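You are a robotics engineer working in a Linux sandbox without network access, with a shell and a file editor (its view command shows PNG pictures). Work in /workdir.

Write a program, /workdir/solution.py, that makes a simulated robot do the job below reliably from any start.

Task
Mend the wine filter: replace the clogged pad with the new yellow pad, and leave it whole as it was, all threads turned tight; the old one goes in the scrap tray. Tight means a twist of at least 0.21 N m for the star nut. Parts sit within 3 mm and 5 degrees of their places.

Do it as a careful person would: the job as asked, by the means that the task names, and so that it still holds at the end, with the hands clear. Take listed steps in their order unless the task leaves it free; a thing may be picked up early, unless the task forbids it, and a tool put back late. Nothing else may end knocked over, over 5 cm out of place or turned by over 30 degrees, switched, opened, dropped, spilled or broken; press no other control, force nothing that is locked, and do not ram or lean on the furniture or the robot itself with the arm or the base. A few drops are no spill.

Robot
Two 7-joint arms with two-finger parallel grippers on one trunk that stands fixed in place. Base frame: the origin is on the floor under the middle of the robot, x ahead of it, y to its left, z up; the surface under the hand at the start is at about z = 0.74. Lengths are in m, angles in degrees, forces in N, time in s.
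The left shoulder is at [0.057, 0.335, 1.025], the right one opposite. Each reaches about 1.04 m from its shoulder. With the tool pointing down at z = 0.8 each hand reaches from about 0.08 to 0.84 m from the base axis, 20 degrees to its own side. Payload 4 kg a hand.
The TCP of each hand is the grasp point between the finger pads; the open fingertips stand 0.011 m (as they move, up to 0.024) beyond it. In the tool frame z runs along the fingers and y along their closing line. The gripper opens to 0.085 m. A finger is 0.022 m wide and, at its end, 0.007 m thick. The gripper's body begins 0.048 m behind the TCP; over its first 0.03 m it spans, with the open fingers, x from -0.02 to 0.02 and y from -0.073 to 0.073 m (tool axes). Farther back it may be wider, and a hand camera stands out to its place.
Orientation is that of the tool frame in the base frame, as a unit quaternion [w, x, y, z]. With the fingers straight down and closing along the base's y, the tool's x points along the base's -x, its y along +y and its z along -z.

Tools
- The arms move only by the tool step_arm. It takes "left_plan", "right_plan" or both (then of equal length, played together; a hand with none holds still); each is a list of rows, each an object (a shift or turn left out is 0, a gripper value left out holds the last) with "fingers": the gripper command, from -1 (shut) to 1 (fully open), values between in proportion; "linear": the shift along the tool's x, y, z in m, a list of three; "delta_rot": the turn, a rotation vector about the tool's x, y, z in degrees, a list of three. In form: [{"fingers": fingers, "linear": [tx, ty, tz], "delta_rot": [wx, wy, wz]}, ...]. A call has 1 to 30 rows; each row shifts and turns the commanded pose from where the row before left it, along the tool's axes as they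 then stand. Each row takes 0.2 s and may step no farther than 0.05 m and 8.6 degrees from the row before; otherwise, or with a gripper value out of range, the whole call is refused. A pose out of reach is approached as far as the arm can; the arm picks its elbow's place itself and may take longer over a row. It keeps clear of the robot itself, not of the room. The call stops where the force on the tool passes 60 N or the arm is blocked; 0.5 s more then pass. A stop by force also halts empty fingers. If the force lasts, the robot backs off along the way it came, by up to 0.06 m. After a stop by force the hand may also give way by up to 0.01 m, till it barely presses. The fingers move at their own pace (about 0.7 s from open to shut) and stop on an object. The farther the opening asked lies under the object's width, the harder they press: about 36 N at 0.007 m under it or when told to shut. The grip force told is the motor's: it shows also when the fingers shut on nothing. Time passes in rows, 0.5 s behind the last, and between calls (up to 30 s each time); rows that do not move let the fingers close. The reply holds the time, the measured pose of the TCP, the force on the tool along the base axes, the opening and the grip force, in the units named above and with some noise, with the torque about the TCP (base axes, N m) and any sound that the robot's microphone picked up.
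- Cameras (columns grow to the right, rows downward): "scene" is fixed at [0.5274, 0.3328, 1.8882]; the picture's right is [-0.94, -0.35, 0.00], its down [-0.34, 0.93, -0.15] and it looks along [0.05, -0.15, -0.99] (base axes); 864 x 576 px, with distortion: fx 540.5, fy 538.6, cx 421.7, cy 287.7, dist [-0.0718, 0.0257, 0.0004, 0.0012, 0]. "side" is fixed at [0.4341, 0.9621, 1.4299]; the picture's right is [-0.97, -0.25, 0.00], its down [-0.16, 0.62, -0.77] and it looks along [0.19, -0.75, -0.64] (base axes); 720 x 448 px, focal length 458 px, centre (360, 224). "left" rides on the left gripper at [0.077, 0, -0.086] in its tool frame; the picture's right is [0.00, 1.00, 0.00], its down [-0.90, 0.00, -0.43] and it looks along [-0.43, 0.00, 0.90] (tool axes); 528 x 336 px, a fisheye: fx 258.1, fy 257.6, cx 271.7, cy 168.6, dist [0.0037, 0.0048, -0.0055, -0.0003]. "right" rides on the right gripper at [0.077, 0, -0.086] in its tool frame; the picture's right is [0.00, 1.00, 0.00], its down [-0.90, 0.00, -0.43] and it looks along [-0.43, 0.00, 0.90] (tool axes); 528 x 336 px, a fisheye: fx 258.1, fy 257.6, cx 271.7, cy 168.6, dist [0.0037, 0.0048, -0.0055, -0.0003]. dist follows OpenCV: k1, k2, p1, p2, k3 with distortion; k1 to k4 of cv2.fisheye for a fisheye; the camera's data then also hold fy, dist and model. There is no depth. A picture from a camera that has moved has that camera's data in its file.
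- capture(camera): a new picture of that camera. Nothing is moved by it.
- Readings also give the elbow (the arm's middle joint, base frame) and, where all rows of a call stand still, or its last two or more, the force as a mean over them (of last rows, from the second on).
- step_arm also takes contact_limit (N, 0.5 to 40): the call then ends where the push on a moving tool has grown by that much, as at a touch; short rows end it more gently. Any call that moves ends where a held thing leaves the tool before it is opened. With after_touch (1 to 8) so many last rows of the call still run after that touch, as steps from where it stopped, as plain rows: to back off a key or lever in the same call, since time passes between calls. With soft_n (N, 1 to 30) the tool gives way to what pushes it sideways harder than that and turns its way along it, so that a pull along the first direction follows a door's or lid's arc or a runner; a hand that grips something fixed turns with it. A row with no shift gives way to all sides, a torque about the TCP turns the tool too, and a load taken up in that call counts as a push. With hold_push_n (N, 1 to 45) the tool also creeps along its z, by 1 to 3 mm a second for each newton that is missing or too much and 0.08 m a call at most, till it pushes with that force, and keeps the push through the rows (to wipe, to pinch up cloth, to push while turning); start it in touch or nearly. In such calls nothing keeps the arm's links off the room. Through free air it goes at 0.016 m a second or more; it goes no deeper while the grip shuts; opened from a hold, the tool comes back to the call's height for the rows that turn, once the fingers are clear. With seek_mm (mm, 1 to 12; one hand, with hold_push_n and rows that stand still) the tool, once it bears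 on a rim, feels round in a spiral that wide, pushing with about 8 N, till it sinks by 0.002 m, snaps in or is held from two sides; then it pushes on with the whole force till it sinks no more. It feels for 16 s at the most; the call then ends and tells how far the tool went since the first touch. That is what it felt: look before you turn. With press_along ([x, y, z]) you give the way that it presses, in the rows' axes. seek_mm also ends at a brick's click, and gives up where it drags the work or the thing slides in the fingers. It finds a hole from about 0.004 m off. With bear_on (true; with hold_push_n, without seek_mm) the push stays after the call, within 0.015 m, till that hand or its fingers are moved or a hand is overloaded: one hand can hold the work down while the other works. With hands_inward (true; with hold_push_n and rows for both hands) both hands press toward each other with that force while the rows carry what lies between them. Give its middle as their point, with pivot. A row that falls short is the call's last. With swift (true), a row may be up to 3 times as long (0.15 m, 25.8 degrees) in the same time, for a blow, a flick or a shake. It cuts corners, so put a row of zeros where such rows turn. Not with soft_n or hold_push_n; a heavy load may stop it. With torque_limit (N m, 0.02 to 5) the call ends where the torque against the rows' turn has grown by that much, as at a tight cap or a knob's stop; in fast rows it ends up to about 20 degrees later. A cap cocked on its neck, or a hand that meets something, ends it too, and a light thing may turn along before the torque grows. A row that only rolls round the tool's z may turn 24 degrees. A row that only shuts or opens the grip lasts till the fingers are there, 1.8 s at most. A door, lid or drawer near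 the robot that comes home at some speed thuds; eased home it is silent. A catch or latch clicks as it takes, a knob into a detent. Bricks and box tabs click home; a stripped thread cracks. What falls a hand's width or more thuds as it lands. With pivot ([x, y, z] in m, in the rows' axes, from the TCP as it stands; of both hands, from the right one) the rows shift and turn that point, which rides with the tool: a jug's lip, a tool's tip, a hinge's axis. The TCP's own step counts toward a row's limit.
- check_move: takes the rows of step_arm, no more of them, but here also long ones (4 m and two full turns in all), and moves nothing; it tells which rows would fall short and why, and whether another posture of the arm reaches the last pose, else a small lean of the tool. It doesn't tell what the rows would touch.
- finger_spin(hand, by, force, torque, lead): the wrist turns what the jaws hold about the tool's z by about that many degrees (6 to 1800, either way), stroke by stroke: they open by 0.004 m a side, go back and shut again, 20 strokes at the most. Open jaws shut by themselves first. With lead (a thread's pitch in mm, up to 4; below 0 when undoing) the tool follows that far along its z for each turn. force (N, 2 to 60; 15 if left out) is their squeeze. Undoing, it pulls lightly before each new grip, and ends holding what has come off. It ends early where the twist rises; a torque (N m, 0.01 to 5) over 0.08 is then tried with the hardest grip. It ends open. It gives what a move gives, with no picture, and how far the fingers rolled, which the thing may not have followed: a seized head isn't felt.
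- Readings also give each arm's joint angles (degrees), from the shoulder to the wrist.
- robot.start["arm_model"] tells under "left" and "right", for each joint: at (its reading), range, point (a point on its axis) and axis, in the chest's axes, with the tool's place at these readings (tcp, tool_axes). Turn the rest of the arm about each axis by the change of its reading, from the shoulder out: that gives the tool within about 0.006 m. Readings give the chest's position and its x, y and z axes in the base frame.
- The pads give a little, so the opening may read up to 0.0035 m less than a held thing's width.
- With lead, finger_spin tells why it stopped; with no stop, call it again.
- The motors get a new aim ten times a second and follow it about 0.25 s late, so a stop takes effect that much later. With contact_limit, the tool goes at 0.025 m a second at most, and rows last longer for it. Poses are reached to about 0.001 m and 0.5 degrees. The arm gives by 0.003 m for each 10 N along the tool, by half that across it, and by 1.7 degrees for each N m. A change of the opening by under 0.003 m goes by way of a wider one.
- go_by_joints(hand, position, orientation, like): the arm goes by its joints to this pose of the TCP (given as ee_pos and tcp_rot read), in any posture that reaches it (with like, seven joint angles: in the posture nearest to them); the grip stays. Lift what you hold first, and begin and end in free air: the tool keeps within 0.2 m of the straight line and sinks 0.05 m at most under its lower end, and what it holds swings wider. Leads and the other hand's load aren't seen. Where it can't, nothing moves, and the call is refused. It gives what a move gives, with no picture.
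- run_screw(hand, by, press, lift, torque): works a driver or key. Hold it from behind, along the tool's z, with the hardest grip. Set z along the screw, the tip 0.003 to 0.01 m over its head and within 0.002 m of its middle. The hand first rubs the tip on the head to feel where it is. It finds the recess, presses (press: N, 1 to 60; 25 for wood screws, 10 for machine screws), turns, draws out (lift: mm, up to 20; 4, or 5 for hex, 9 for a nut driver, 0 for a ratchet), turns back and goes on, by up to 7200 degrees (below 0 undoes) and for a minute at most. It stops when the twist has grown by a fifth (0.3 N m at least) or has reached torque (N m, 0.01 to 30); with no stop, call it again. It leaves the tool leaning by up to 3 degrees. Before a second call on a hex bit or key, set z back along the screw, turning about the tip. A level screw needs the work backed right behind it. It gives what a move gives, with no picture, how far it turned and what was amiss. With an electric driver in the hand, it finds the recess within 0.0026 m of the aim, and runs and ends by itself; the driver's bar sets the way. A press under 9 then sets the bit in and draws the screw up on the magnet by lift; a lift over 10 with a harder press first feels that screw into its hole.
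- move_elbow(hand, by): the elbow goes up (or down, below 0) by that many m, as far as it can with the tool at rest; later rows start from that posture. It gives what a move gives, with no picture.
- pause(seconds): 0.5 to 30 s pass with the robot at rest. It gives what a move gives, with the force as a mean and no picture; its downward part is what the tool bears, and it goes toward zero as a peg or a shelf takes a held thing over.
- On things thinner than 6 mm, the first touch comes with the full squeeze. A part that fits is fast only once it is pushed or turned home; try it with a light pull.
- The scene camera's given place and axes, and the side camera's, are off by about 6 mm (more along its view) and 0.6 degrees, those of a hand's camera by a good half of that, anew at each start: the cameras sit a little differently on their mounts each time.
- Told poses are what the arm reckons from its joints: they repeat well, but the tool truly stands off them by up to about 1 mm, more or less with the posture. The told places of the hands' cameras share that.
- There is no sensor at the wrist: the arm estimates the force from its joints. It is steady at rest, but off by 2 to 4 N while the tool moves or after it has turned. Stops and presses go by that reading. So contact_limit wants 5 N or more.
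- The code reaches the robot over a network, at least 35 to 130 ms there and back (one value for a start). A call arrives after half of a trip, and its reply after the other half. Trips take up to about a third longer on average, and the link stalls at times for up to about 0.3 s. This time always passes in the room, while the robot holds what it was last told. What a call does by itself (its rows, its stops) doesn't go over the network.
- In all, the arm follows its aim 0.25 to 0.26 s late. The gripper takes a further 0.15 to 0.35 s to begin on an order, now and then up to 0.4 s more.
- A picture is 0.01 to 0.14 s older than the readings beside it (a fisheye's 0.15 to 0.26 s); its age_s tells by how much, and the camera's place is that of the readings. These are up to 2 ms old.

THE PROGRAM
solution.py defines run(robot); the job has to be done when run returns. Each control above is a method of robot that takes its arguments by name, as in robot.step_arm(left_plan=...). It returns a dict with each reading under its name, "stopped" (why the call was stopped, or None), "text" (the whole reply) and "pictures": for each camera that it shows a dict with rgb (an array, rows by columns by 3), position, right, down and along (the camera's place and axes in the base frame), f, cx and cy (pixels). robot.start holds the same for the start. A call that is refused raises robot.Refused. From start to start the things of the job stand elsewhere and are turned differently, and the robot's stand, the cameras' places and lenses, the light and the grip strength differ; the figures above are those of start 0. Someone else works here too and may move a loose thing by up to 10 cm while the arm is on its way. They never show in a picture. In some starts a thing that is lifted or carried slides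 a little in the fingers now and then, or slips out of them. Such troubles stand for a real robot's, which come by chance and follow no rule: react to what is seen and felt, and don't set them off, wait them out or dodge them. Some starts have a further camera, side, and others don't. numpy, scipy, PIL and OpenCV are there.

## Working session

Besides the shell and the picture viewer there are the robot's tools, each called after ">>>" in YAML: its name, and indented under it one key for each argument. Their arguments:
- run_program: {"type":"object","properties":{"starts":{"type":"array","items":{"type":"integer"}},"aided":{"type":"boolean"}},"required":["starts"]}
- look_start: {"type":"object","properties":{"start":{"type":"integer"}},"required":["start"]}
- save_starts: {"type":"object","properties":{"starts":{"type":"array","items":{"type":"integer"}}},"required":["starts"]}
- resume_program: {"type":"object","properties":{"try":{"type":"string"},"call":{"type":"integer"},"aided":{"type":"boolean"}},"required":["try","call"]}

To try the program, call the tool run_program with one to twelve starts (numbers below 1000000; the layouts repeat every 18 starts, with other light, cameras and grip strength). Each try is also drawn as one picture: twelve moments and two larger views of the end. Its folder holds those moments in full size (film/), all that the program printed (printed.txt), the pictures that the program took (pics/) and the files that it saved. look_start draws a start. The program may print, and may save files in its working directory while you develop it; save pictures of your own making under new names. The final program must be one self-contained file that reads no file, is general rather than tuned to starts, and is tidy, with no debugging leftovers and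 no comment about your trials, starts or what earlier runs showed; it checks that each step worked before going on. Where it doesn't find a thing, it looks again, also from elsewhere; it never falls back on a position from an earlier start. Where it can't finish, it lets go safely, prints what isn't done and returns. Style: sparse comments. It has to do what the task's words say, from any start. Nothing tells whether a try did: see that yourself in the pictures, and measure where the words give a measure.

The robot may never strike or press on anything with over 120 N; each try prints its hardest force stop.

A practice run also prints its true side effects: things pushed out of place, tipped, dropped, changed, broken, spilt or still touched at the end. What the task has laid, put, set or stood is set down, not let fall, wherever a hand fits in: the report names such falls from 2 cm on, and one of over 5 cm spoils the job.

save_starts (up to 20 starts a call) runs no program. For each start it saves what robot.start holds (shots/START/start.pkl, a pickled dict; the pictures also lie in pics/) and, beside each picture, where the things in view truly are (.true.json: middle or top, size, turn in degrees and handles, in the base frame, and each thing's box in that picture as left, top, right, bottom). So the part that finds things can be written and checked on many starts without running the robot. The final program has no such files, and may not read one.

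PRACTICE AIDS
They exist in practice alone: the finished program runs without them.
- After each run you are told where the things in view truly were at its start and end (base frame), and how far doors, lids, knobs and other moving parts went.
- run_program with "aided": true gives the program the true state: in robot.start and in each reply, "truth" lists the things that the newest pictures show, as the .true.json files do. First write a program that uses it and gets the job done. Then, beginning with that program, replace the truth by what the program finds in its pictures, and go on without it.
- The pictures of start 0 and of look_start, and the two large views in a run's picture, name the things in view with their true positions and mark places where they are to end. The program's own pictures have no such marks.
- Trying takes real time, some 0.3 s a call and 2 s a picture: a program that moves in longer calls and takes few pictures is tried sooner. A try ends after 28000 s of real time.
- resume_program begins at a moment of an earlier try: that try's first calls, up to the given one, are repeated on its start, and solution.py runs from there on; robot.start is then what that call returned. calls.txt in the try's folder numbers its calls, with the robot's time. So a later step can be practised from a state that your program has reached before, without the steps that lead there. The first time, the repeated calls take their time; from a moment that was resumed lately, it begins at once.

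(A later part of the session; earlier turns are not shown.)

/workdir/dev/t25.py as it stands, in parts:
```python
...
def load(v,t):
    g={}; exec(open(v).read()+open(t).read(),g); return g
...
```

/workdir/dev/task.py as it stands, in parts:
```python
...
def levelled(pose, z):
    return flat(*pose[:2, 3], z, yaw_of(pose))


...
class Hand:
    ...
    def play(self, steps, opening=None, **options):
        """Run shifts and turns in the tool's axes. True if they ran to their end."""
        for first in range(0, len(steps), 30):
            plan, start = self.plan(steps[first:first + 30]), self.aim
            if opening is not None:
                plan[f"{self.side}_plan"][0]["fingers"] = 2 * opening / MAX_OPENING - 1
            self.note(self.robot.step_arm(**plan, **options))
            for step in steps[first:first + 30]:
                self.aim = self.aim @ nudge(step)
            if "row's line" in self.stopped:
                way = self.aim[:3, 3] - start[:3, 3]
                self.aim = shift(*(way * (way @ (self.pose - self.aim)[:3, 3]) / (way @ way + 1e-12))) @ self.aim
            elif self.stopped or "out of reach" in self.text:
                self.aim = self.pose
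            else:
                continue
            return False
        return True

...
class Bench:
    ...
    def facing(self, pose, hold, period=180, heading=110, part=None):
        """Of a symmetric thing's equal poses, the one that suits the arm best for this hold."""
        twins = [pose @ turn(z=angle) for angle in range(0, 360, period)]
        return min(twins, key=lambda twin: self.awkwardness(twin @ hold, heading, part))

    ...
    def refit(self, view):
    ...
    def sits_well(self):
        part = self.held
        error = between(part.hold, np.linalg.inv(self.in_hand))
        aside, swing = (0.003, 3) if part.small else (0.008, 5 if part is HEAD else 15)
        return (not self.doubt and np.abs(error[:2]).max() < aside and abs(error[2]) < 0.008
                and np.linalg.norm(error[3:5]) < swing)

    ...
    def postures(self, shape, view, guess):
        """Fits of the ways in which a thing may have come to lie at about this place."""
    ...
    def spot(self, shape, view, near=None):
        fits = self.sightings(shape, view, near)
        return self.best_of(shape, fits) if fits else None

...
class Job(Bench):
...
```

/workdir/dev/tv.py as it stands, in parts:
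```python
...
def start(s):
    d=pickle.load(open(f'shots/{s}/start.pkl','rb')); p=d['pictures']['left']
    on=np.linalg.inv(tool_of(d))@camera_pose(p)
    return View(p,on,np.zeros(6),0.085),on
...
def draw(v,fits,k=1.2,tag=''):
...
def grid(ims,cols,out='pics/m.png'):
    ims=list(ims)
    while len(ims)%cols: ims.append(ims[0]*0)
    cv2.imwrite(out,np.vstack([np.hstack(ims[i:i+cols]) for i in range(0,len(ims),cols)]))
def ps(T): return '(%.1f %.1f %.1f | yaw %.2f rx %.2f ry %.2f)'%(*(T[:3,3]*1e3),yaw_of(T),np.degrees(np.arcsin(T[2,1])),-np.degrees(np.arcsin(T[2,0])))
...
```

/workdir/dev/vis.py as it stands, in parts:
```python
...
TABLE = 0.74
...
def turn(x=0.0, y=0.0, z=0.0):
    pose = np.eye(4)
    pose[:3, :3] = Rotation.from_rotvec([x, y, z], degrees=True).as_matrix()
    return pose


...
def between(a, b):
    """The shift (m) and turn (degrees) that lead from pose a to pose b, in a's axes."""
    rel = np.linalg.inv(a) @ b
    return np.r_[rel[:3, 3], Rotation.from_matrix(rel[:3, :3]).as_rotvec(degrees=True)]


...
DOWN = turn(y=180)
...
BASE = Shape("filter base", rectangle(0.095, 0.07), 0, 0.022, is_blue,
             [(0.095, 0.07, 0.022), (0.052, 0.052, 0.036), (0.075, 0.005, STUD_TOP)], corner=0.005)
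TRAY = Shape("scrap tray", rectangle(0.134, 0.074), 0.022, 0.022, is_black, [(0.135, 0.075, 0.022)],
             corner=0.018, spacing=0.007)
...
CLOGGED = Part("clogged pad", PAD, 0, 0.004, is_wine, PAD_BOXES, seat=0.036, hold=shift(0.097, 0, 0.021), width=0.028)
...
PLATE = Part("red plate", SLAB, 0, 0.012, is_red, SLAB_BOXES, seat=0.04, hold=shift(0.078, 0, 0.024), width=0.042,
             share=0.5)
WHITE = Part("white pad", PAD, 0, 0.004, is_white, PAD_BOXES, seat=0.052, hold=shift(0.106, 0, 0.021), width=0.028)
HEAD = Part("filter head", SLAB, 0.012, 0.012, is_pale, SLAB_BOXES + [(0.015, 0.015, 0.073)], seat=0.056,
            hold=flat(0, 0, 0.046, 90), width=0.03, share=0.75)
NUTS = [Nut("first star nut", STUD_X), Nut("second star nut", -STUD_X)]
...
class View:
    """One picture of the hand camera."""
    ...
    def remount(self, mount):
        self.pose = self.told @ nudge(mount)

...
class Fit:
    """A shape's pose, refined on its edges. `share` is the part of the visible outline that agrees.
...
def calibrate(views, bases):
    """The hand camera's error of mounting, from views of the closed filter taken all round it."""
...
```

```bash
cd /workdir; ls runs/035_start305 runs/035_start305/pics | head -30; ls runs/035_start305/pics | tail -70 | grep png | tr '\n' ' '; cat runs/035_start305/printed.txt; wc -l runs/035_start305/calls.txt; sed -n 380,520p runs/035_start305/calls.txt | tr '\n' ';' | sed 's/step_arm/s/g'
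```

```text
runs/035_start305:
calls.txt
film
film.png
pics
printed.txt
solution.py

runs/035_start305/pics:
000_left.json
000_left.png
000_right.json
000_right.png
000_scene.json
000_scene.png
000_side.json
000_side.png
006_left.json
006_left.png
010_left.json
010_left.png
013_left.json
013_left.png
017_left.json
017_left.png
021_left.json
021_left.png
025_left.json
025_left.png
028_left.json
620_left.png 628_left.png 635_left.png 643_left.png 646_left.png 652_left.png 658_left.png 665_left.png 669_left.png 676_left.png 683_left.png 688_left.png 692_left.png 699_left.png 705_left.png 712_left.png 718_left.png 721_left.png 727_left.png 736_left.png 739_left.png 747_left.png 754_left.png 759_left.png 763_left.png 771_left.png 777_left.png 780_left.png 786_left.png 795_left.png 798_left.png 804_left.png 810_left.png 816_left.png 822_left.png Stopped, as the thread of the second star nut does not take. Not done: screw on the second nut; tighten the nuts; check the filter.
768 runs/035_start305/calls.txt
380 660.6 s s;381 665.9 s s;382 668.4 s s;383 673.0 s s;384 674.1 s s;385 674.9 s s;386 679.6 s s;387 681.4 s s;388 686.0 s s;389 687.1 s s;390 687.9 s s;391 689.1 s s;392 691.0 s s;393 692.3 s s;394 693.5 s s;395 694.6 s s;396 697.4 s s;397 698.4 s pause;398 698.5 s capture;399 699.7 s s;400 700.4 s s;401 702.4 s s;402 704.2 s s;403 705.5 s s;404 706.6 s pause;405 706.6 s capture;406 709.0 s s;407 710.1 s pause;408 710.1 s capture;409 715.4 s s;410 716.7 s s;411 717.8 s pause;412 717.8 s capture;413 724.7 s s;414 726.4 s s;415 727.4 s pause;416 727.5 s capture;417 729.6 s s;418 730.6 s s;419 731.8 s s;420 732.9 s s;421 736.2 s s;422 737.3 s pause;423 737.3 s capture;424 744.6 s s;425 745.7 s pause;426 745.7 s capture;427 752.7 s s;428 753.4 s s;429 754.3 s s;430 755.1 s s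;431 755.8 s s;432 761.4 s s;433 762.5 s pause;434 762.5 s capture;435 763.8 s s;436 764.5 s s;437 765.3 s s;438 767.2 s s;439 769.0 s s;440 770.4 s s;441 771.5 s pause;442 771.5 s capture;443 778.0 s s;444 779.1 s pause;445 779.1 s capture;446 781.5 s s;447 782.6 s s;448 784.5 s s;449 785.9 s s;450 787.0 s pause;451 787.0 s capture;452 798.4 s s;453 799.9 s s;454 800.7 s s;455 801.4 s s;456 802.3 s s;457 804.2 s s;458 805.9 s s;459 807.4 s s;460 808.4 s pause;461 808.5 s capture;462 813.7 s s;463 814.7 s pause;464 814.7 s capture;465 816.8 s s;466 818.4 s s;467 819.5 s s;468 823.7 s s;469 824.7 s pause;470 824.8 s capture;471 830.7 s s;472 831.4 s s;473 833.4 s s;474 835.0 s s;475 836.5 s s;476 837.7 s pause;477 837.8 s capture;478 840.6 s s;479 841.6 s pause;480 841.7 s capture;481 845.3 s s;482 846.4 s pause;483 846.4 s capture;484 848.6 s s;485 849.7 s s;486 850.9 s s;487 852.1 s s;488 853.1 s pause;489 853.2 s capture;490 854.4 s s;491 855.1 s s;492 855.9 s s;493 856.6 s s;494 858.6 s s;495 859.9 s s;496 861.3 s s;497 862.3 s pause;498 862.3 s capture;499 865.2 s s;500 866.2 s pause;501 866.3 s capture;502 871.6 s s;503 873.0 s s;504 874.0 s pause;505 874.0 s capture;506 875.0 s s;507 875.7 s s;508 877.3 s s;509 878.6 s s;510 879.4 s s;511 886.0 s s;512 887.0 s pause;513 887.0 s capture;514 889.2 s s;515 890.5 s s;516 891.7 s s;517 893.8 s s;518 894.9 s pause;519 894.9 s capture;520 904.8 s s;
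```

View /workdir/runs/035_start305/film.png

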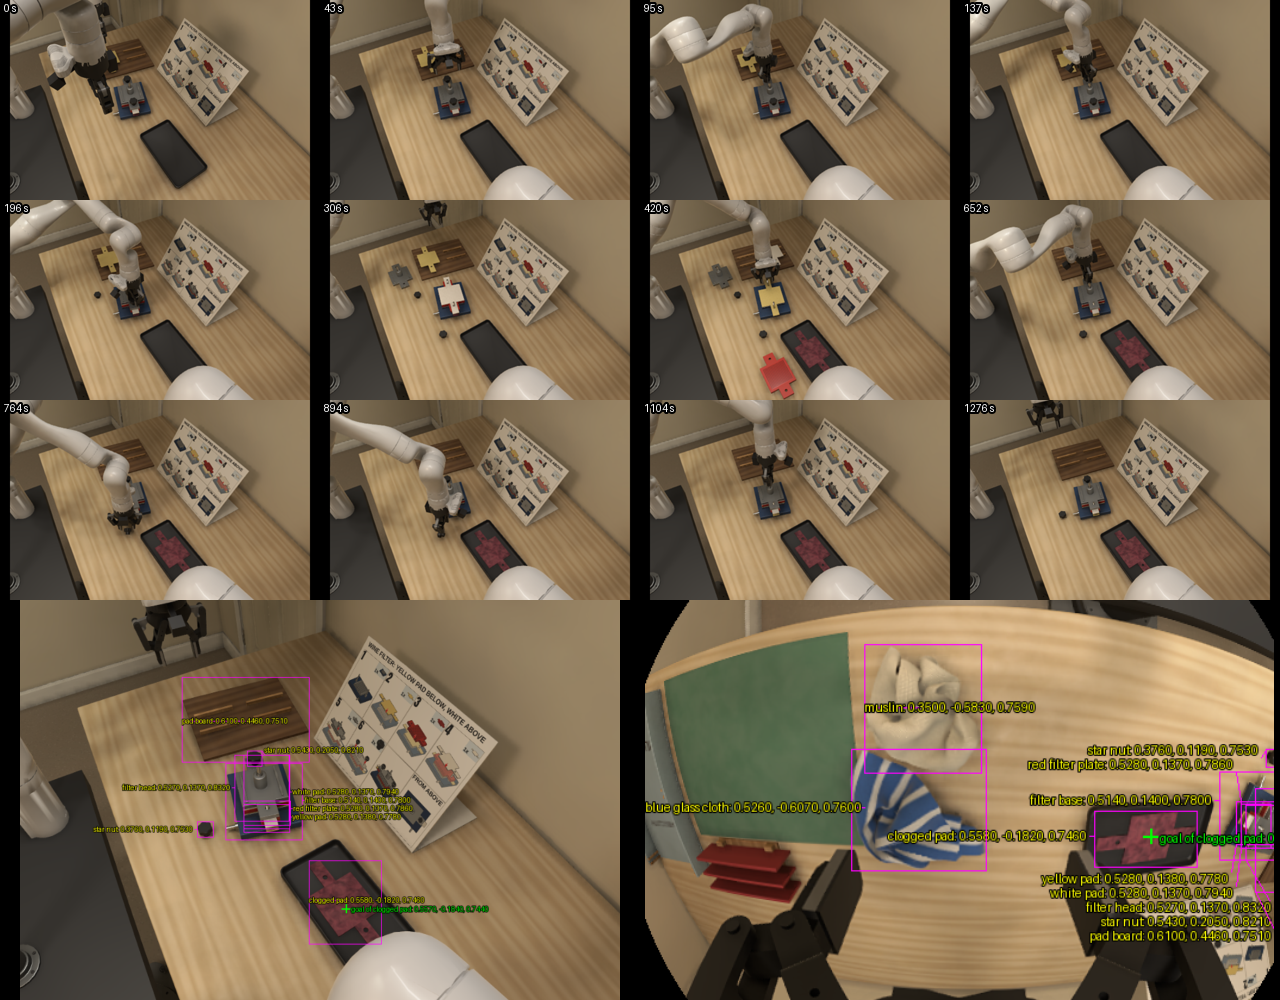

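```bash
cd /workdir && python3 - <<'E'
import cv2,glob,numpy as np
F=sorted(glob.glob('runs/035_start305/pics/*_left.png'))
print([f[-12:-9] for f in F][50:])
sel=[f for f in F if 425<=int(f[-12:-9])<=560][:24]
ims=[]
for f in sel:
    im=cv2.imread(f)[60:336,120:420].copy(); cv2.putText(im,f[-12:-9],(5,20),0,0.7,(0,255,0),2); ims.append(im)
while len(ims)%6: ims.append(ims[0]*0)
cv2.imwrite('pics/m.png',np.vstack([np.hstack(ims[i:i+6]) for i in range(0,len(ims),6)]))
E
```

```text
['343', '347', '355', '358', '361', '367', '375', '378', '384', '391', '395', '399', '447', '454', '457', '461', '466', '473', '476', '484', '493', '496', '502', '513', '516', '522', '529', '532', '535', '542', '551', '554', '558', '566', '573', '580', '583', '589', '596', '599', '607', '614', '617', '620', '628', '635', '643', '646', '652', '658', '665', '669', '676', '683', '688', '692', '699', '705', '712', '718', '721', '727', '736', '739', '747', '754', '759', '763', '771', '777', '780', '786', '795', '798', '804', '810', '816', '822']
```

View /workdir/pics/m.png

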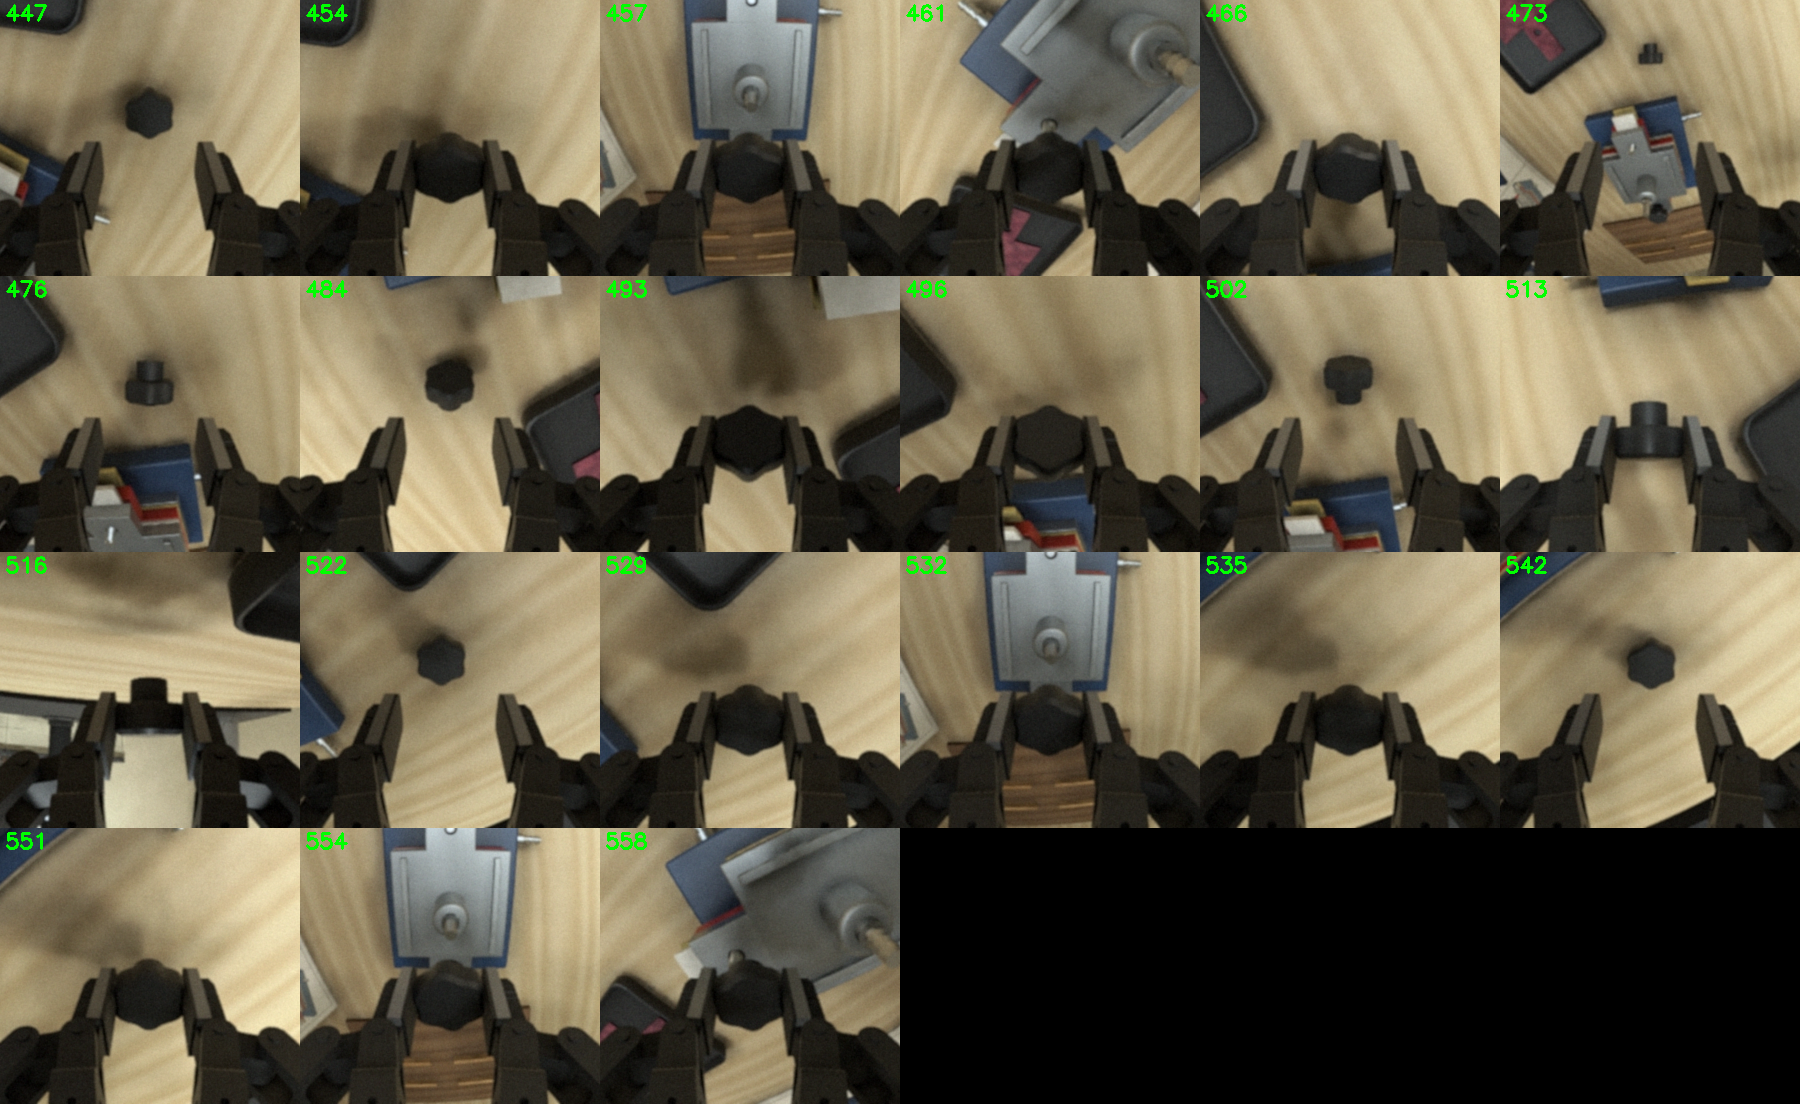

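```bash
cd /workdir && cat dev/tv.py; cat runs/035_start305/pics/461_left.json; ls runs/035_start305/pics | grep left.png | head -14 | tr '\n' ' '
```

```text
import sys,pickle,json,time; sys.path.insert(0,'dev')
from vis import *
np.set_printoptions(precision=2,suppress=True,linewidth=200)
def tool_of(d):
    q=d['left_tcp_rot'];T=shift(*d['left_ee_pos']);T[:3,:3]=Rotation.from_quat([*q[1:],q[0]]).as_matrix();return T
def start(s):
    d=pickle.load(open(f'shots/{s}/start.pkl','rb')); p=d['pictures']['left']
    on=np.linalg.inv(tool_of(d))@camera_pose(p)
    return View(p,on,np.zeros(6),0.085),on
def ld(f,on,mount,tint):
    d=pickle.load(open(f,'rb')); v=View(d['pictures']['left'],on,mount,d['before']['left_grip_width'],tint); v.d=d; return v
def draw(v,fits,k=1.2,tag=''):
    im=v.rgb[:,:,::-1].astype(np.uint8).copy()
    cs,_=cv2.findContours(v.clear.astype(np.uint8),cv2.RETR_LIST,cv2.CHAIN_APPROX_NONE); cv2.drawContours(im,cs,-1,(255,128,0),1)
    im=cv2.resize(im,None,fx=k,fy=k,interpolation=cv2.INTER_CUBIC)
    for sh,f in fits:
        pts,_,_=sh.silhouette(place(np.linalg.inv(f.pose),v.pose[:3,3])); px=v.project(place(f.pose,pts))
        e=Edges(sh,v,f.pose,2); ok=np.zeros(len(px),bool)
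        if len(e.points): ok[np.where(e.found)[0][np.abs(e.misses(f.pose))<1]]=1
        for p,o,s in zip(px,ok,e.seen):
            cv2.circle(im,tuple((((p+.5)*k-.5)*16).astype(int)),20,(0,200,0) if o else (255,0,255) if s else (128,128,128),-1,cv2.LINE_AA,4)
    cv2.putText(im,tag,(5,16),0,0.5,(255,0,0),2)
    return im
def grid(ims,cols,out='pics/m.png'):
    ims=list(ims)
    while len(ims)%cols: ims.append(ims[0]*0)
    cv2.imwrite(out,np.vstack([np.hstack(ims[i:i+cols]) for i in range(0,len(ims),cols)]))
def ps(T): return '(%.1f %.1f %.1f | yaw %.2f rx %.2f ry %.2f)'%(*(T[:3,3]*1e3),yaw_of(T),np.degrees(np.arcsin(T[2,1])),-np.degrees(np.arcsin(T[2,0])))
def fs(f): return ps(f.pose)+' n%d sh%.2f'%(f.count,f.share)
ALL = {s.name: s for s in [BASE, TRAY, BOARD, CLOGGED, YELLOW, PLATE, WHITE, HEAD, *NUTS]}
def cap(run,n,mount=None):
    d=pickle.load(open(f'runs/{run}/c{n:03d}.pkl','rb')); p=d['p']; st=d['state']
    p['rgb']=cv2.imdecode(np.frombuffer(p['png'],np.uint8),1)
    v=View(p,st['on_tool'],st['mount'] if mount is None else mount,d['opening'],st['tint']); v.st=st; v.truth=d['truth']; v.n=n; return v
def caps(run):
    import glob
    return sorted(int(f[-7:-4]) for f in glob.glob(f'runs/{run}/c[0-9][0-9][0-9].pkl'))
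{"position": [0.4742, 0.1373, 0.947], "right": [0.8756, 0.4831, -0.0045], "down": [0.4376, -0.7889, 0.4314], "along": [0.2049, -0.3797, -0.9022], "f": 258.1, "cx": 271.7, "cy": 168.6, "fy": 257.6, "dist": [0.0037, 0.0048, -0.0055, -0.0003], "model": "fisheye", "age_s": 0.177}000_left.png 006_left.png 010_left.png 013_left.png 017_left.png 021_left.png 025_left.png 028_left.png 032_left.png 086_left.png 090_left.png 097_left.png 145_left.png 149_left.png 
```

```bash
cd /workdir && cat > dev/t38.py <<'E'
import sys,glob,json; sys.path.insert(0,'dev')
from tv import *
from PIL import Image
exec(open('dev/task.py').read())
_,ON=start(0)
def pic(run,n):
    p=json.load(open(f'runs/{run}/pics/{n:03d}_left.json')); p['rgb']=np.asarray(Image.open(f'runs/{run}/pics/{n:03d}_left.png').convert('RGB')); return p
def nums(run): return sorted(int(f.split('/')[-1].split('_')[0]) for f in glob.glob(f'runs/{run}/pics/*_left.png'))
def setup(run):
    N=nums(run); j=Job.__new__(Job); j.mount=np.zeros(6); j.where={}; j.stack={CLOGGED, PLATE, WHITE, HEAD, *NUTS}; j.held=None; j.lost=None; j.failed=[]
    p0=pic(run,0); 
    v0=View(p0,ON,j.mount,0.085); j.first_view=v0
    V=[View(pic(run,n),ON,j.mount,0.085,v0.table_tint) for n in N[1:8]]
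    b=j.spot(BASE,V[0]); b=j.facing(levelled(b,TABLE),DOWN,heading=90)
    j.mount,b,sc=calibrate(V[1:5],[j.postures(BASE,v,b)[0].pose for v in V[1:5]]); j.where[BASE]=b
    for v in V: v.remount(j.mount)
    for v in V[5:]:
        t=j.spot(TRAY,v)
        if t is not None: j.where[TRAY]=t; break
    return j,N
def view(j,run,n,opening=0.0285): return View(pic(run,n),ON,j.mount,opening,j.first_view.table_tint)
if __name__=='__main__':
    run='035_start305'; j,N=setup(run); print(j.mount,[ (k.name,ps(v)) for k,v in j.where.items()])
    nut=NUTS[1]; j.held=nut; j.stack.discard(nut); ims=[]
    for seq in ([454,457,461,466],[529,532,535],[551,554,558,566],[580,583,589]):
        j.in_hand=np.linalg.inv(nut.hold); j.doubt=0
        for n in seq:
            v=view(j,run,n); j.refit(v); f=Fit(nut,v,v.tool@j.in_hand,[1e-6]*3+[1e-3]*3,reaches=(2,2))
            print(n,between(nut.hold,np.linalg.inv(j.in_hand))*[1e3,1e3,1e3,1,1,1],j.doubt,j.sits_well(),f.count,'%.2f'%f.share)
            ims.append(draw(v,[(nut,f)],k=4,tag=str(n))[680:1140,850:1320])
    grid(ims,4)
E
python3 dev/t38.py
```

```text
[ 0.   -0.    0.    0.03  0.34 -0.14] [('filter base', '(526.7 136.9 740.0 | yaw 76.73 rx 0.00 ry -0.00)'), ('scrap tray', '(556.2 -181.3 740.0 | yaw 94.28 rx -0.00 ry 0.00)')]
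454 [0. 0. 0. 0. 0. 0.] 0.04 False 10 0.40
457 [-6.69 -0.83 -0.74 -0.2  26.01 -0.08] 0 False 23 0.64
461 [-10.4   -1.87   3.21  -1.07  50.08  -0.11] 0 False 19 0.56
466 [-10.4   -1.87   3.21  -1.07  50.08  -0.11] 0.04 False 18 0.53
529 [0. 0. 0. 0. 0. 0.] 0.04 False 11 0.44
532 [-7.86 -1.38  2.43 -0.5  25.79 -0.26] 0 False 23 0.70
535 [-7.86 -1.38  2.43 -0.5  25.79 -0.26] 0.04 False 8 0.24
551 [0. 0. 0. 0. 0. 0.] 0.04 False 10 0.40
554 [-6.21 -1.45 -1.6  -1.22 25.26 -0.56] 0 False 18 0.58
558 [-10.43  -0.62   2.58  -1.17  49.63   0.15] 0 False 20 0.57
566 [-10.43  -0.62   2.58  -1.17  49.63   0.15] 0.04 False 17 0.49
580 [0. 0. 0. 0. 0. 0.] 0.04 False 6 0.24
583 [0. 0. 0. 0. 0. 0.] 0.04 False 8 0.32
589 [0. 0. 0. 0. 0. 0.] 0.04 False 0 0.00
```

View /workdir/pics/m.png

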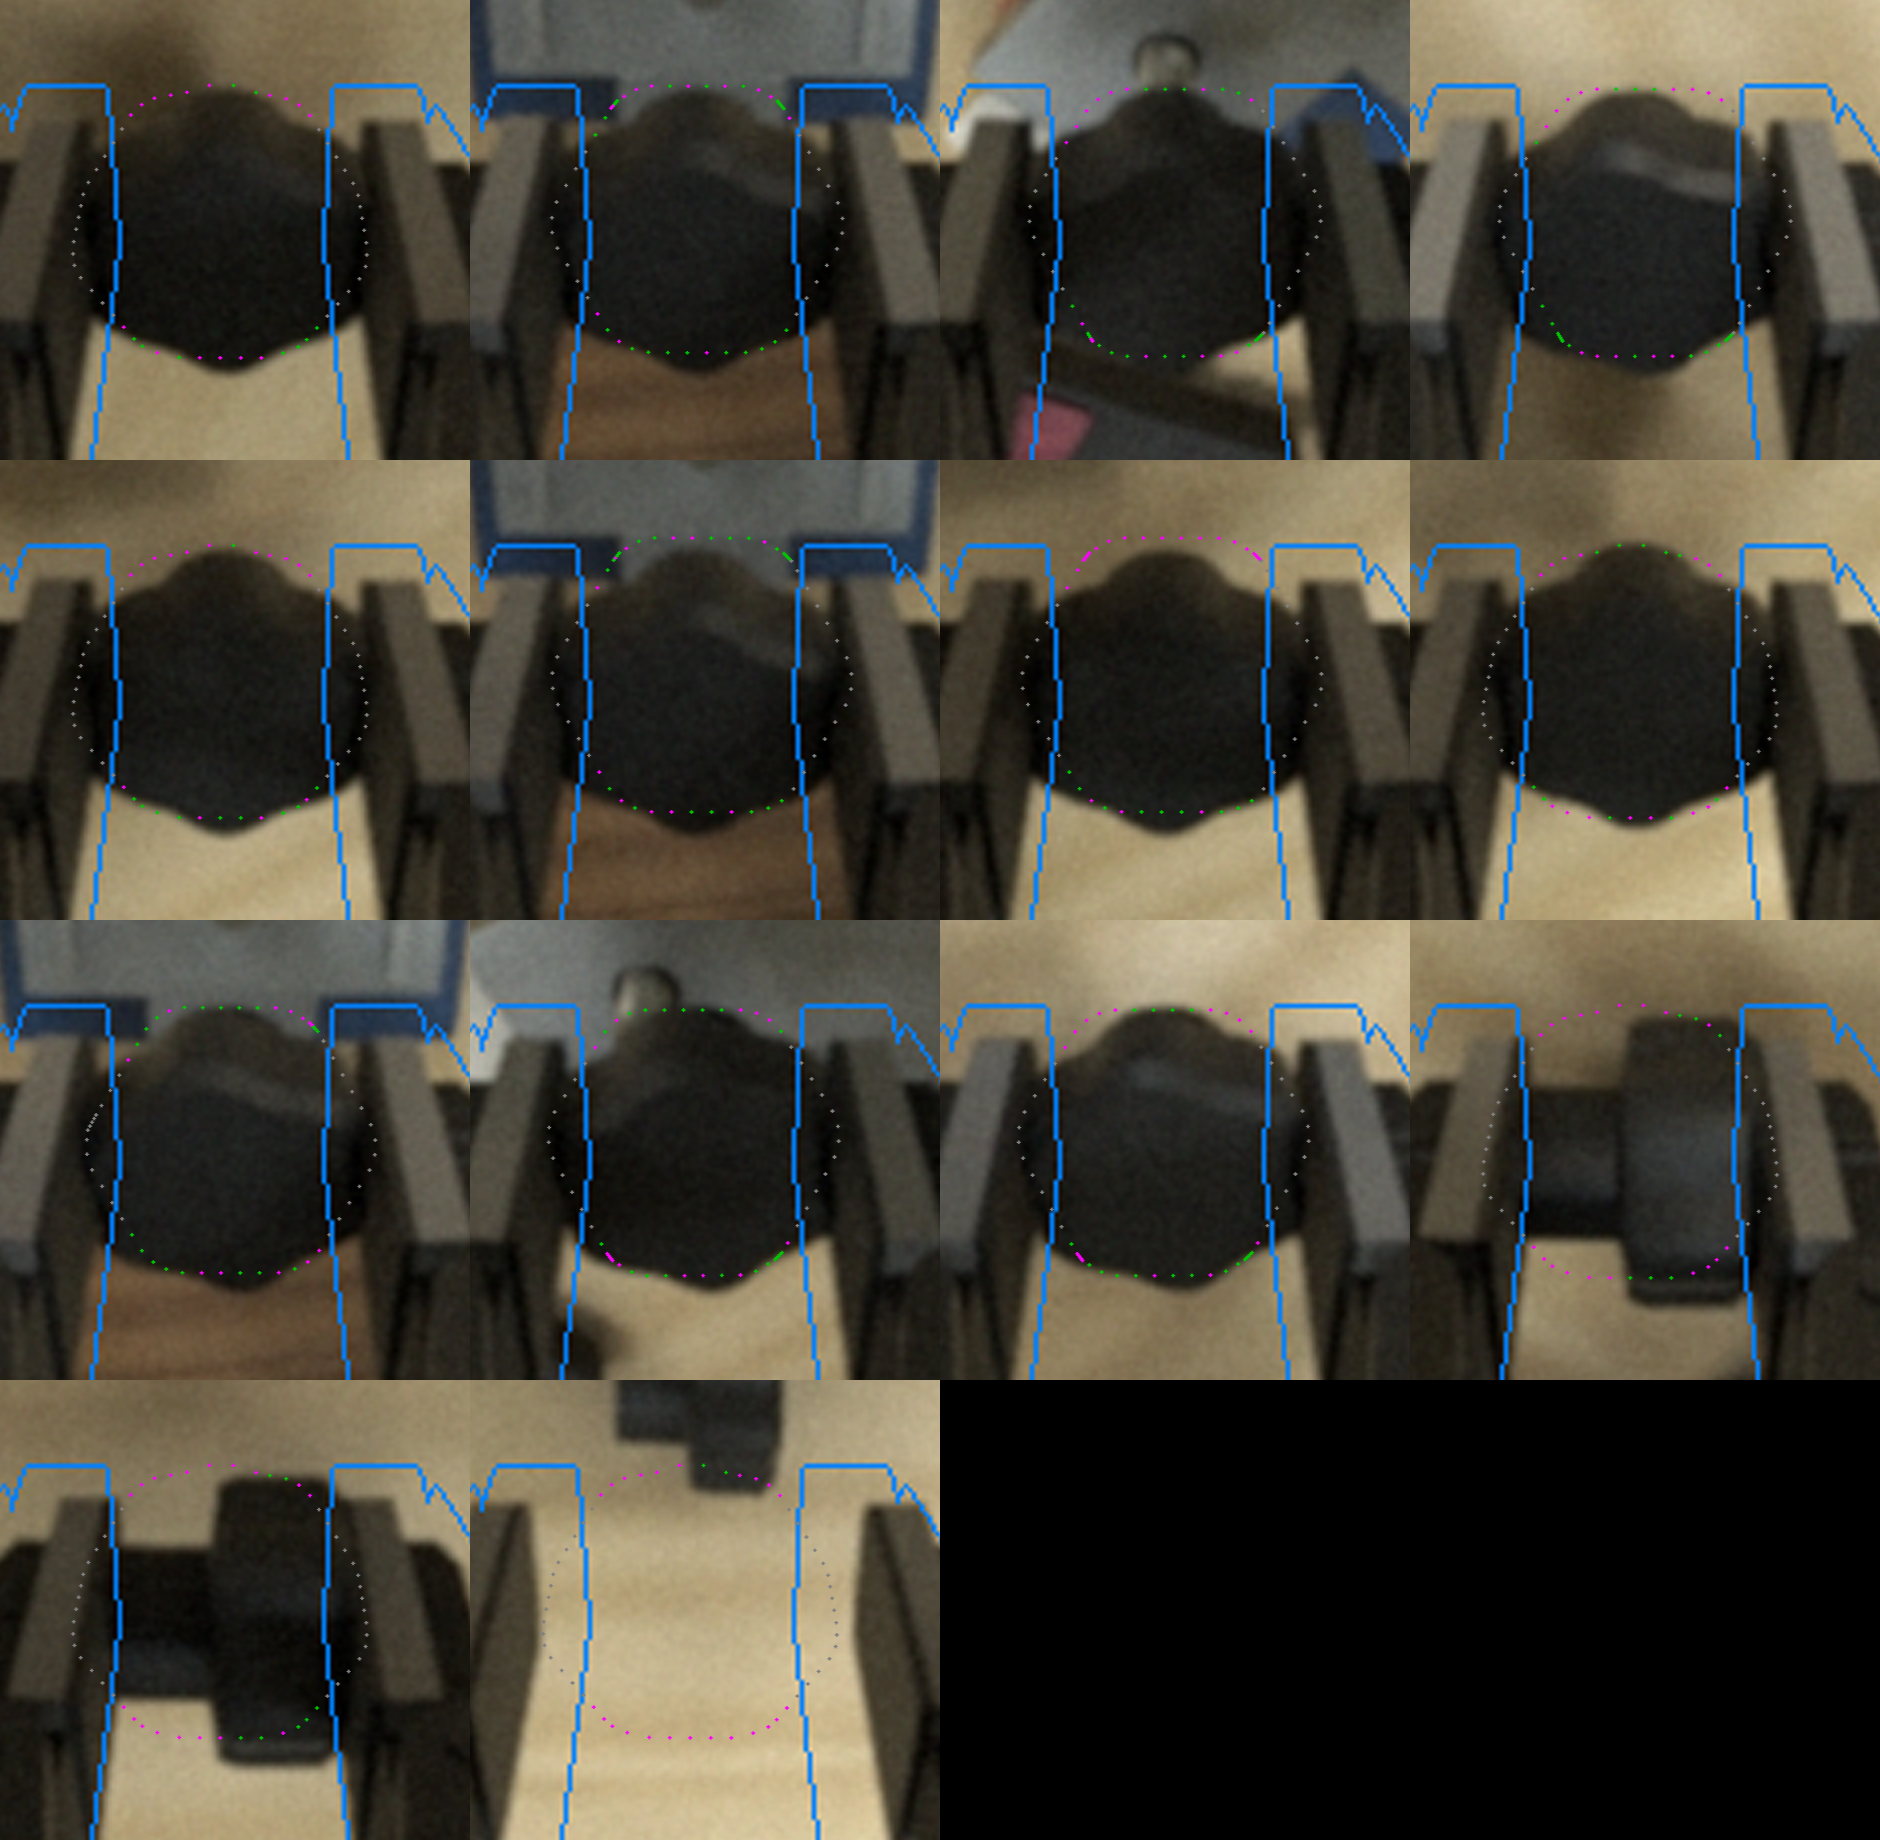

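```bash
cd /workdir && for r in runs/033_start*; do echo $r; grep -h "refit .* nut" $r/log.txt | head -4 | cut -c1-150; done | head -50; grep -n "lobes = " dev/vis*.py dev/fallback*.py
```

```text
runs/033_start203
    refit first star nut [-0.32  0.41  0.68 -0.33 -0.01  0.2 ] n22 sh0.92  (682.0 237.4 835.8|-51.43 t0.3) [([0.682, 0.237, 0.847], 129.0, 0), ([0.631
    refit first star nut [-0.23  0.48  0.57 -0.31 -0.08  0.1 ] n24 sh1.00  (525.6 259.7 772.7|128.72 t0.2) [([0.526, 0.26, 0.784], -51.0, 0), ([0.631,
    refit second star nut [-0.42  0.39  1.2  -0.25 -0.42  0.09] n22 sh0.92  (631.1 107.3 835.6|-51.58 t0.5) [([0.526, 0.26, 0.753], -51.0, 0), ([0.631
    refit second star nut [-0.53  0.45  1.31 -0.21 -0.41  0.08] n23 sh0.96  (546.2 20.4 771.9|128.38 t0.3) [([0.526, 0.26, 0.753], -51.0, 0), ([0.546,
runs/033_start57
    refit first star nut [-0.71  0.33 -0.31 -0.13 -0.61  0.25] n22 sh0.92  (701.4 218.8 834.7|-36.62 t0.9) [([0.701, 0.219, 0.847], 143.0, 0), ([0.685
runs/033_start58
    refit first star nut [-0.25  0.7   3.83 -0.49  0.06  0.03] n23 sh1.00  (691.9 218.3 837.2|-61.03 t0.6) [([0.692, 0.218, 0.849], 119.0, 0), ([0.62,
    refit first star nut [-0.33  0.86  3.81 -0.44  0.23 -0.24] n25 sh1.00  (534.8 250.1 772.1|118.71 t0.1) [([0.535, 0.25, 0.784], -61.0, 1), ([0.62, 
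    refit second star nut [-0.67  0.81  0.5  -0.58 -0.52 -0.26] n23 sh0.96  (619.5 99.3 834.8|-1.59 t0.9) [([0.536, 0.251, 0.753], -61.0, 0), ([0.62, 
    refit second star nut [-0.78  0.77  2.91 -0.52 -0.26 -0.15] n24 sh1.00  (486.0 51.5 775.8|118.72 t0.3) [([0.536, 0.251, 0.753], -61.0, 0), ([0.486
runs/033_start59
    refit first star nut [-0.31  0.28  0.81 -0.05  0.15  0.17] n23 sh1.00  (682.8 238.2 835.5|-51.12 t0.1) [([0.682, 0.237, 0.847], 129.0, 0), ([0.631
    refit first star nut [-0.38  0.37  0.89  0.06  0.18  0.26] n23 sh1.00  (525.9 248.7 772.3|129.13 t0.3) [([0.525, 0.25, 0.784], -51.0, 0), ([0.631,
    refit second star nut [-1.07  0.22  0.35 -0.22 -0.28  0.39] n25 sh1.00  (631.9 108.7 835.0|-50.52 t0.5) [([0.526, 0.249, 0.753], -51.0, 0), ([0.63
    refit second star nut [-1.26  0.31  0.54 -0.05 -0.14  0.49] n25 sh1.00  (556.4 19.3 773.0|129.61 t0.5) [([0.526, 0.249, 0.753], -51.0, 0), ([0.556
runs/033_start60
    refit first star nut [-0.06  0.61  1.8  -0.43  0.28  0.2 ] n22 sh0.96  (673.8 180.0 836.2|-32.32 t0.7) [([0.674, 0.179, 0.848], 148.0, 1), ([0.667
    refit first star nut [ 0.55  0.82  4.64 -0.68  0.63 -0.32] n22 sh1.00  (516.6 181.4 774.3|86.93 t0.4) [([0.517, 0.18, 0.787], -93.0, 1), ([0.667, 
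    refit second star nut [-0.11  0.66  2.06 -0.36  0.66  0.24] n22 sh0.96  (667.3 39.5 835.5|-31.94 t0.8) [([0.516, 0.179, 0.753], -92.0, 0), ([0.667
    refit second star nut [-0.08  0.62  1.97 -0.58  0.75  0.1 ] n23 sh1.00  (516.6 39.2 771.3|87.92 t0.2) [([0.516, 0.179, 0.753], -92.0, 0), ([0.517,
runs/033_start61
    refit first star nut [-0.43 -0.43 -1.4   0.13  0.16 -0.05] n22 sh0.92  (629.4 179.2 833.2|-58.50 t0.3) [([0.628, 0.18, 0.846], 122.0, 0), ([0.562,
    refit first star nut [-0.42 -0.45 -1.53  0.01  0.44 -0.02] n24 sh1.00  (495.2 249.0 770.4|121.76 t0.5) [([0.495, 0.249, 0.784], -58.0, 0), ([0.562
    refit second star nut [ 0.22 -0.28  0.56  0.1   0.37  0.34] n22 sh0.92  (562.8 56.0 833.8|-58.11 t0.2) [([0.495, 0.249, 0.753], -58.0, 0), ([0.562
    refit second star nut [ 0.99 -0.33 -1.17  0.62  0.84 29.8 ] n24 sh0.96  (466.1 -5.5 764.9|138.34 t1.1) [([0.495, 0.249, 0.753], -58.0, 0), ([0.466
runs/033_start62
    refit first star nut [-1.24  0.05  2.61 -0.09 -0.29 -0.01] n24 sh1.00  (673.3 179.7 835.7|-33.80 t0.2) [([0.674, 0.178, 0.847], 146.0, 0), ([0.666
    refit first star nut [-1.55  0.03  2.86 -0.03 -0.03 -0.08] n22 sh0.96  (515.8 180.0 771.2|86.04 t0.4) [([0.517, 0.18, 0.783], -94.0, 0), ([0.666, 
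    refit second star nut [-0.4   0.12  2.14 -0.14 -0.04 -0.09] n22 sh0.96  (664.9 39.1 835.9|-33.92 t0.1) [([0.516, 0.18, 0.753], -94.0, 0), ([0.666,
    refit second star nut [-0.44  0.04  2.13 -0.22  0.09 -0.34] n22 sh0.96  (515.9 80.9 771.6|85.76 t0.2) [([0.516, 0.18, 0.753], -94.0, 0), ([0.517, 
runs/033_start63
    refit first star nut [-0.32  0.15  3.03 -0.28  0.2   0.58] n23 sh1.00  (711.4 230.6 836.0|-52.40 t0.2) [([0.711, 0.23, 0.847], 127.0, 0), ([0.656,
    refit first star nut [-0.4   0.11  3.11 -0.38  0.25  0.98] n22 sh0.96  (555.2 249.3 772.0|128.34 t0.3) [([0.555, 0.25, 0.783], -52.0, 0), ([0.656,
    refit second star nut [-0.94  0.16  1.99 -0.08 -0.19  0.11] n23 sh0.96  (656.4 102.3 836.4|-52.66 t0.4) [([0.555, 0.25, 0.753], -53.0, 0), ([0.656
    refit second star nut [-1.23  0.2   2.31  0.05  0.01  0.15] n23 sh1.00  (515.4 58.5 773.0|127.66 t0.3) [([0.555, 0.25, 0.753], -53.0, 0), ([0.515,
runs/033_start64
    refit first star nut [-0.08 -0.15  0.28 -0.1   0.07  0.35] n23 sh0.92  (709.2 234.8 835.2|-32.16 t0.2) [([0.71, 0.234, 0.847], 148.0, 0), ([0.703,
    refit first star nut [ 0.01 -0.2   0.18 -0.16  0.12  0.18] n25 sh1.00  (555.8 230.5 773.4|87.25 t0.0) [([0.556, 0.23, 0.786], -93.0, 0), ([0.703, 
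    refit second star nut [-0.37 -0.1   0.08  0.01  0.14  0.07] n24 sh0.92  (703.0 94.6 835.0|-32.54 t0.2) [([0.556, 0.23, 0.753], -92.0, 0), ([0.703,
    refit second star nut [-4.81 -0.35 -0.69  4.86 19.69 29.85] n30 sh1.00  (565.9 70.5 773.9|-61.48 t65.1) [([0.556, 0.23, 0.753], -92.0, 0), ([0.562
runs/033_start65
    refit first star nut [-0.21  0.08 -0.28 -0.29  0.57  0.16] n23 sh0.96  (706.0 228.5 834.5|-54.82 t0.5) [([0.706, 0.228, 0.847], 125.0, 0), ([0.646
    refit first star nut [ -8.15   0.34  28.09  69.3  119.41  28.95] n31 sh0.89  (657.3 299.2 794.1|-143.54 t179.6) [([0.657, 0.298, 0.778], -83.0, 18
    refit first star nut [ -6.85   0.3   26.86  69.33 120.25  29.07] n32 sh0.89  (566.2 281.5 784.4|142.58 t90.8) [([0.575, 0.293, 0.783], -103.0, 91)
    refit first star nut [-11.92   0.31   0.99  11.73  41.93  28.52] n36 sh1.00  (560.6 284.1 777.0|142.43 t88.2) [([0.568, 0.294, 0.779], -35.0, 90),
runs/033_start68
    refit first star nut [-0.8  -0.28  1.7  -0.04  0.16 -0.01] n22 sh0.96  (595.5 226.7 836.4|-52.11 t0.5) [([0.596, 0.227, 0.847], -172.0, 0), ([0.68
    refit first star nut [-1.19 -0.2   2.05 -0.03  0.55  0.44] n23 sh1.00  (495.2 269.5 772.9|128.49 t0.5) [([0.495, 0.27, 0.784], 8.0, 0), ([0.683, 0
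dev/vis.py:186:        lobes = np.add.outer(np.arange(30, 360, 60), [-6, 6]).ravel()
dev/vis_023.py:176:        lobes = np.add.outer(np.arange(30, 360, 60), [-6, 6]).ravel()
dev/vis_028.py:183:        lobes = np.add.outer(np.arange(30, 360, 60), [-6, 6]).ravel()
dev/vis_035.py:186:        lobes = np.add.outer(np.arange(30, 360, 60), [-6, 6]).ravel()
dev/fallback_023.py:176:        lobes = np.add.outer(np.arange(30, 360, 60), [-6, 6]).ravel()
dev/fallback_028.py:183:        lobes = np.add.outer(np.arange(30, 360, 60), [-6, 6]).ravel()
dev/fallback_035.py:186:        lobes = np.add.outer(np.arange(30, 360, 60), [-6, 6]).ravel()
```

```bash
cd /workdir && cat > dev/t39.py <<'E'
import sys; sys.path.insert(0,'dev')
from t38 import *
run='035_start305'; j,N=setup(run)
nut=NUTS[1]; j.held=nut; j.stack.discard(nut); ims=[]
for n,yaw in ((86,0),(90,0),(145,0),(149,0),(384,30),(391,30),(395,30),(399,30),(454,30),(457,30),(461,30),(466,30)):
    if n in (86,145,384,454): j.in_hand=np.linalg.inv(nut.hold)@turn(z=yaw); j.doubt=0
    v=view(j,run,n); j.refit(v); f=Fit(nut,v,v.tool@j.in_hand,[1e-6]*3+[1e-3]*3,reaches=(2,2))
    print(n,between(nut.hold,np.linalg.inv(j.in_hand))*[1e3,1e3,1e3,1,1,1],j.doubt,j.sits_well(),f.count,'%.2f'%f.share)
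    ims.append(draw(v,[(nut,f)],k=3,tag=str(n))[510:860,630:1000])
grid(ims,4)
E
python3 dev/t39.py; grep -n "unscrew\|grasp_on_stud" runs/033_start203/log.txt | sed -n '3,12p;44,52p' | cut -c1-150
```

```text
86 [-0.08 -0.76  0.39 -0.21 -0.43  0.19] 0 True 25 1.00
90 [ 0.23 -0.71  0.14  0.01 -0.52 -0.06] 0 True 25 1.00
145 [ 0.25 -0.75  0.5  -0.2  -0.51  0.1 ] 0 True 25 1.00
149 [ 0.25 -0.85  0.48 -0.39 -0.4   0.18] 0 True 25 1.00
384 [ 0.  0.  0.  0.  0. 30.] 0.04 False 0 0.00
391 [ 1.43  0.1   0.39  0.29 -1.15 30.04] 0 True 20 1.00
395 [ 1.7   0.    0.4   0.35 -1.59 29.98] 0 True 21 1.00
399 [ 2.05  0.43 -0.04  0.66 -1.99 30.02] 0 True 20 0.95
454 [ 1.04 -0.23  0.52  0.02 -0.86 30.31] 0 True 22 1.00
457 [ 1.44  0.04  0.39 -0.   -1.47 30.59] 0 True 20 0.95
461 [-3.34 -2.73 -1.93 -6.39 22.95 29.41] 0 False 22 0.85
466 [ -6.63  -5.78   2.6  -13.67  46.88  29.13] 0 False 22 0.79
45:  #33 grip<grasp_on_stud t57/73 (682.3 236.9 839.2|8.60 t0.0) j1 -14 j7 134 F[ 0.1 -0.6 -1. ] T0.02 w28.3/31  
46:  #34 roll<unscrew t62/87 (682.4 236.4 840.6|-51.44 t0.1) j1 31 j7 -111 F[ 2.5 -0.7 -3. ] T-0.08 w28.3/31  
47:  #35 grip<unscrew t63/91 (682.4 236.4 840.7|-51.44 t0.2) j1 31 j7 -111 F[ 2.4 -0.9 -2.9] T-0.05 w41.6/0  
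48:  #36 roll<unscrew t68/96 (682.0 237.3 838.8|8.72 t0.2) j1 -12 j7 136 F[ 0.7 -2.2 -2.6] T-0.04 w41.6/0  
49:  #37 grip<unscrew t70/101 (681.7 236.7 839.1|8.60 t0.1) j1 -12 j7 136 F[ 0.4 -0.7 -2. ] T-0.09 w28.3/31  
50:  #38 roll<unscrew t75/114 (681.8 236.7 840.0|-51.44 t0.2) j1 32 j7 -108 F[ 0.1  0.  -2.7] T-0.08 w28.3/31  
51:  #39 grip<unscrew t76/118 (681.8 236.6 840.1|-51.44 t0.0) j1 32 j7 -108 F[ 1.3 -0.2 -2.5] T-0.04 w41.6/0  
52:  #40 roll<unscrew t82/122 (682.7 237.3 841.5|8.15 t0.3) j1 -12 j7 137 F[ 0.5 -0.2 -3. ] T-0.09 w41.6/0  
53:  #41 grip<unscrew t83/125 (682.1 236.7 841.6|8.26 t0.3) j1 -12 j7 137 F[-0.4  1.2 -2.7] T-0.14 w28.3/31  
54:  #42 roll<unscrew t88/138 (682.1 236.7 842.5|-51.18 t0.1) j1 31 j7 -111 F[ 2.  -0.8 -2.9] T-0.01 w28.3/30  
105:  #89 roll<unscrew t206/353 (631.2 107.4 841.6|8.38 t0.4) j1 -2 j7 119 F[ 0.2  0.9 -0.9] T-0.05 w41.6/0  
106:  #90 grip<unscrew t208/356 (630.9 106.6 841.8|8.38 t0.3) j1 -2 j7 119 F[ 0.4  0.  -1.2] T-0.09 w28.3/30  
107:  #91 roll<unscrew t212/369 (630.8 106.0 842.8|-51.44 t0.2) j1 47 j7 -119 F[-0.6  0.8 -1.9] T-0.17 w28.3/31  
108:  #92 grip<unscrew t214/373 (630.9 106.0 842.9|-51.44 t0.1) j1 47 j7 -119 F[ 1.1 -0.6 -1.5] T-0.16 w41.6/0  
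109:  #93 roll<unscrew t219/378 (630.7 106.8 841.1|8.26 t0.2) j1 -2 j7 121 F[-0.2 -0.6 -0.3] T-0.16 w41.6/0  
110:  #94 grip<unscrew t221/382 (630.7 106.8 841.0|8.26 t0.2) j1 -1 j7 121 F[-0.2 -0.3 -0.9] T-0.18 w28.3/30  
111:  #95 roll<unscrew t226/397 (630.8 106.5 842.0|-51.44 t0.1) j1 45 j7 -122 F[-0.3  0.  -4.7] T-0.13 w28.3/31  
112:  #96 grip<unscrew t227/399 (631.0 106.5 842.8|-51.54 t0.1) j1 45 j7 -122 F[ 2.2  0.1 -1.2] T-0.06 w41.6/0  
113:  #97 roll<unscrew t232/405 (630.8 107.0 842.5|8.26 t0.2) j1 -3 j7 119 F[-0.9 -1.4 -0.7] T-0.05 w41.6/0  
```

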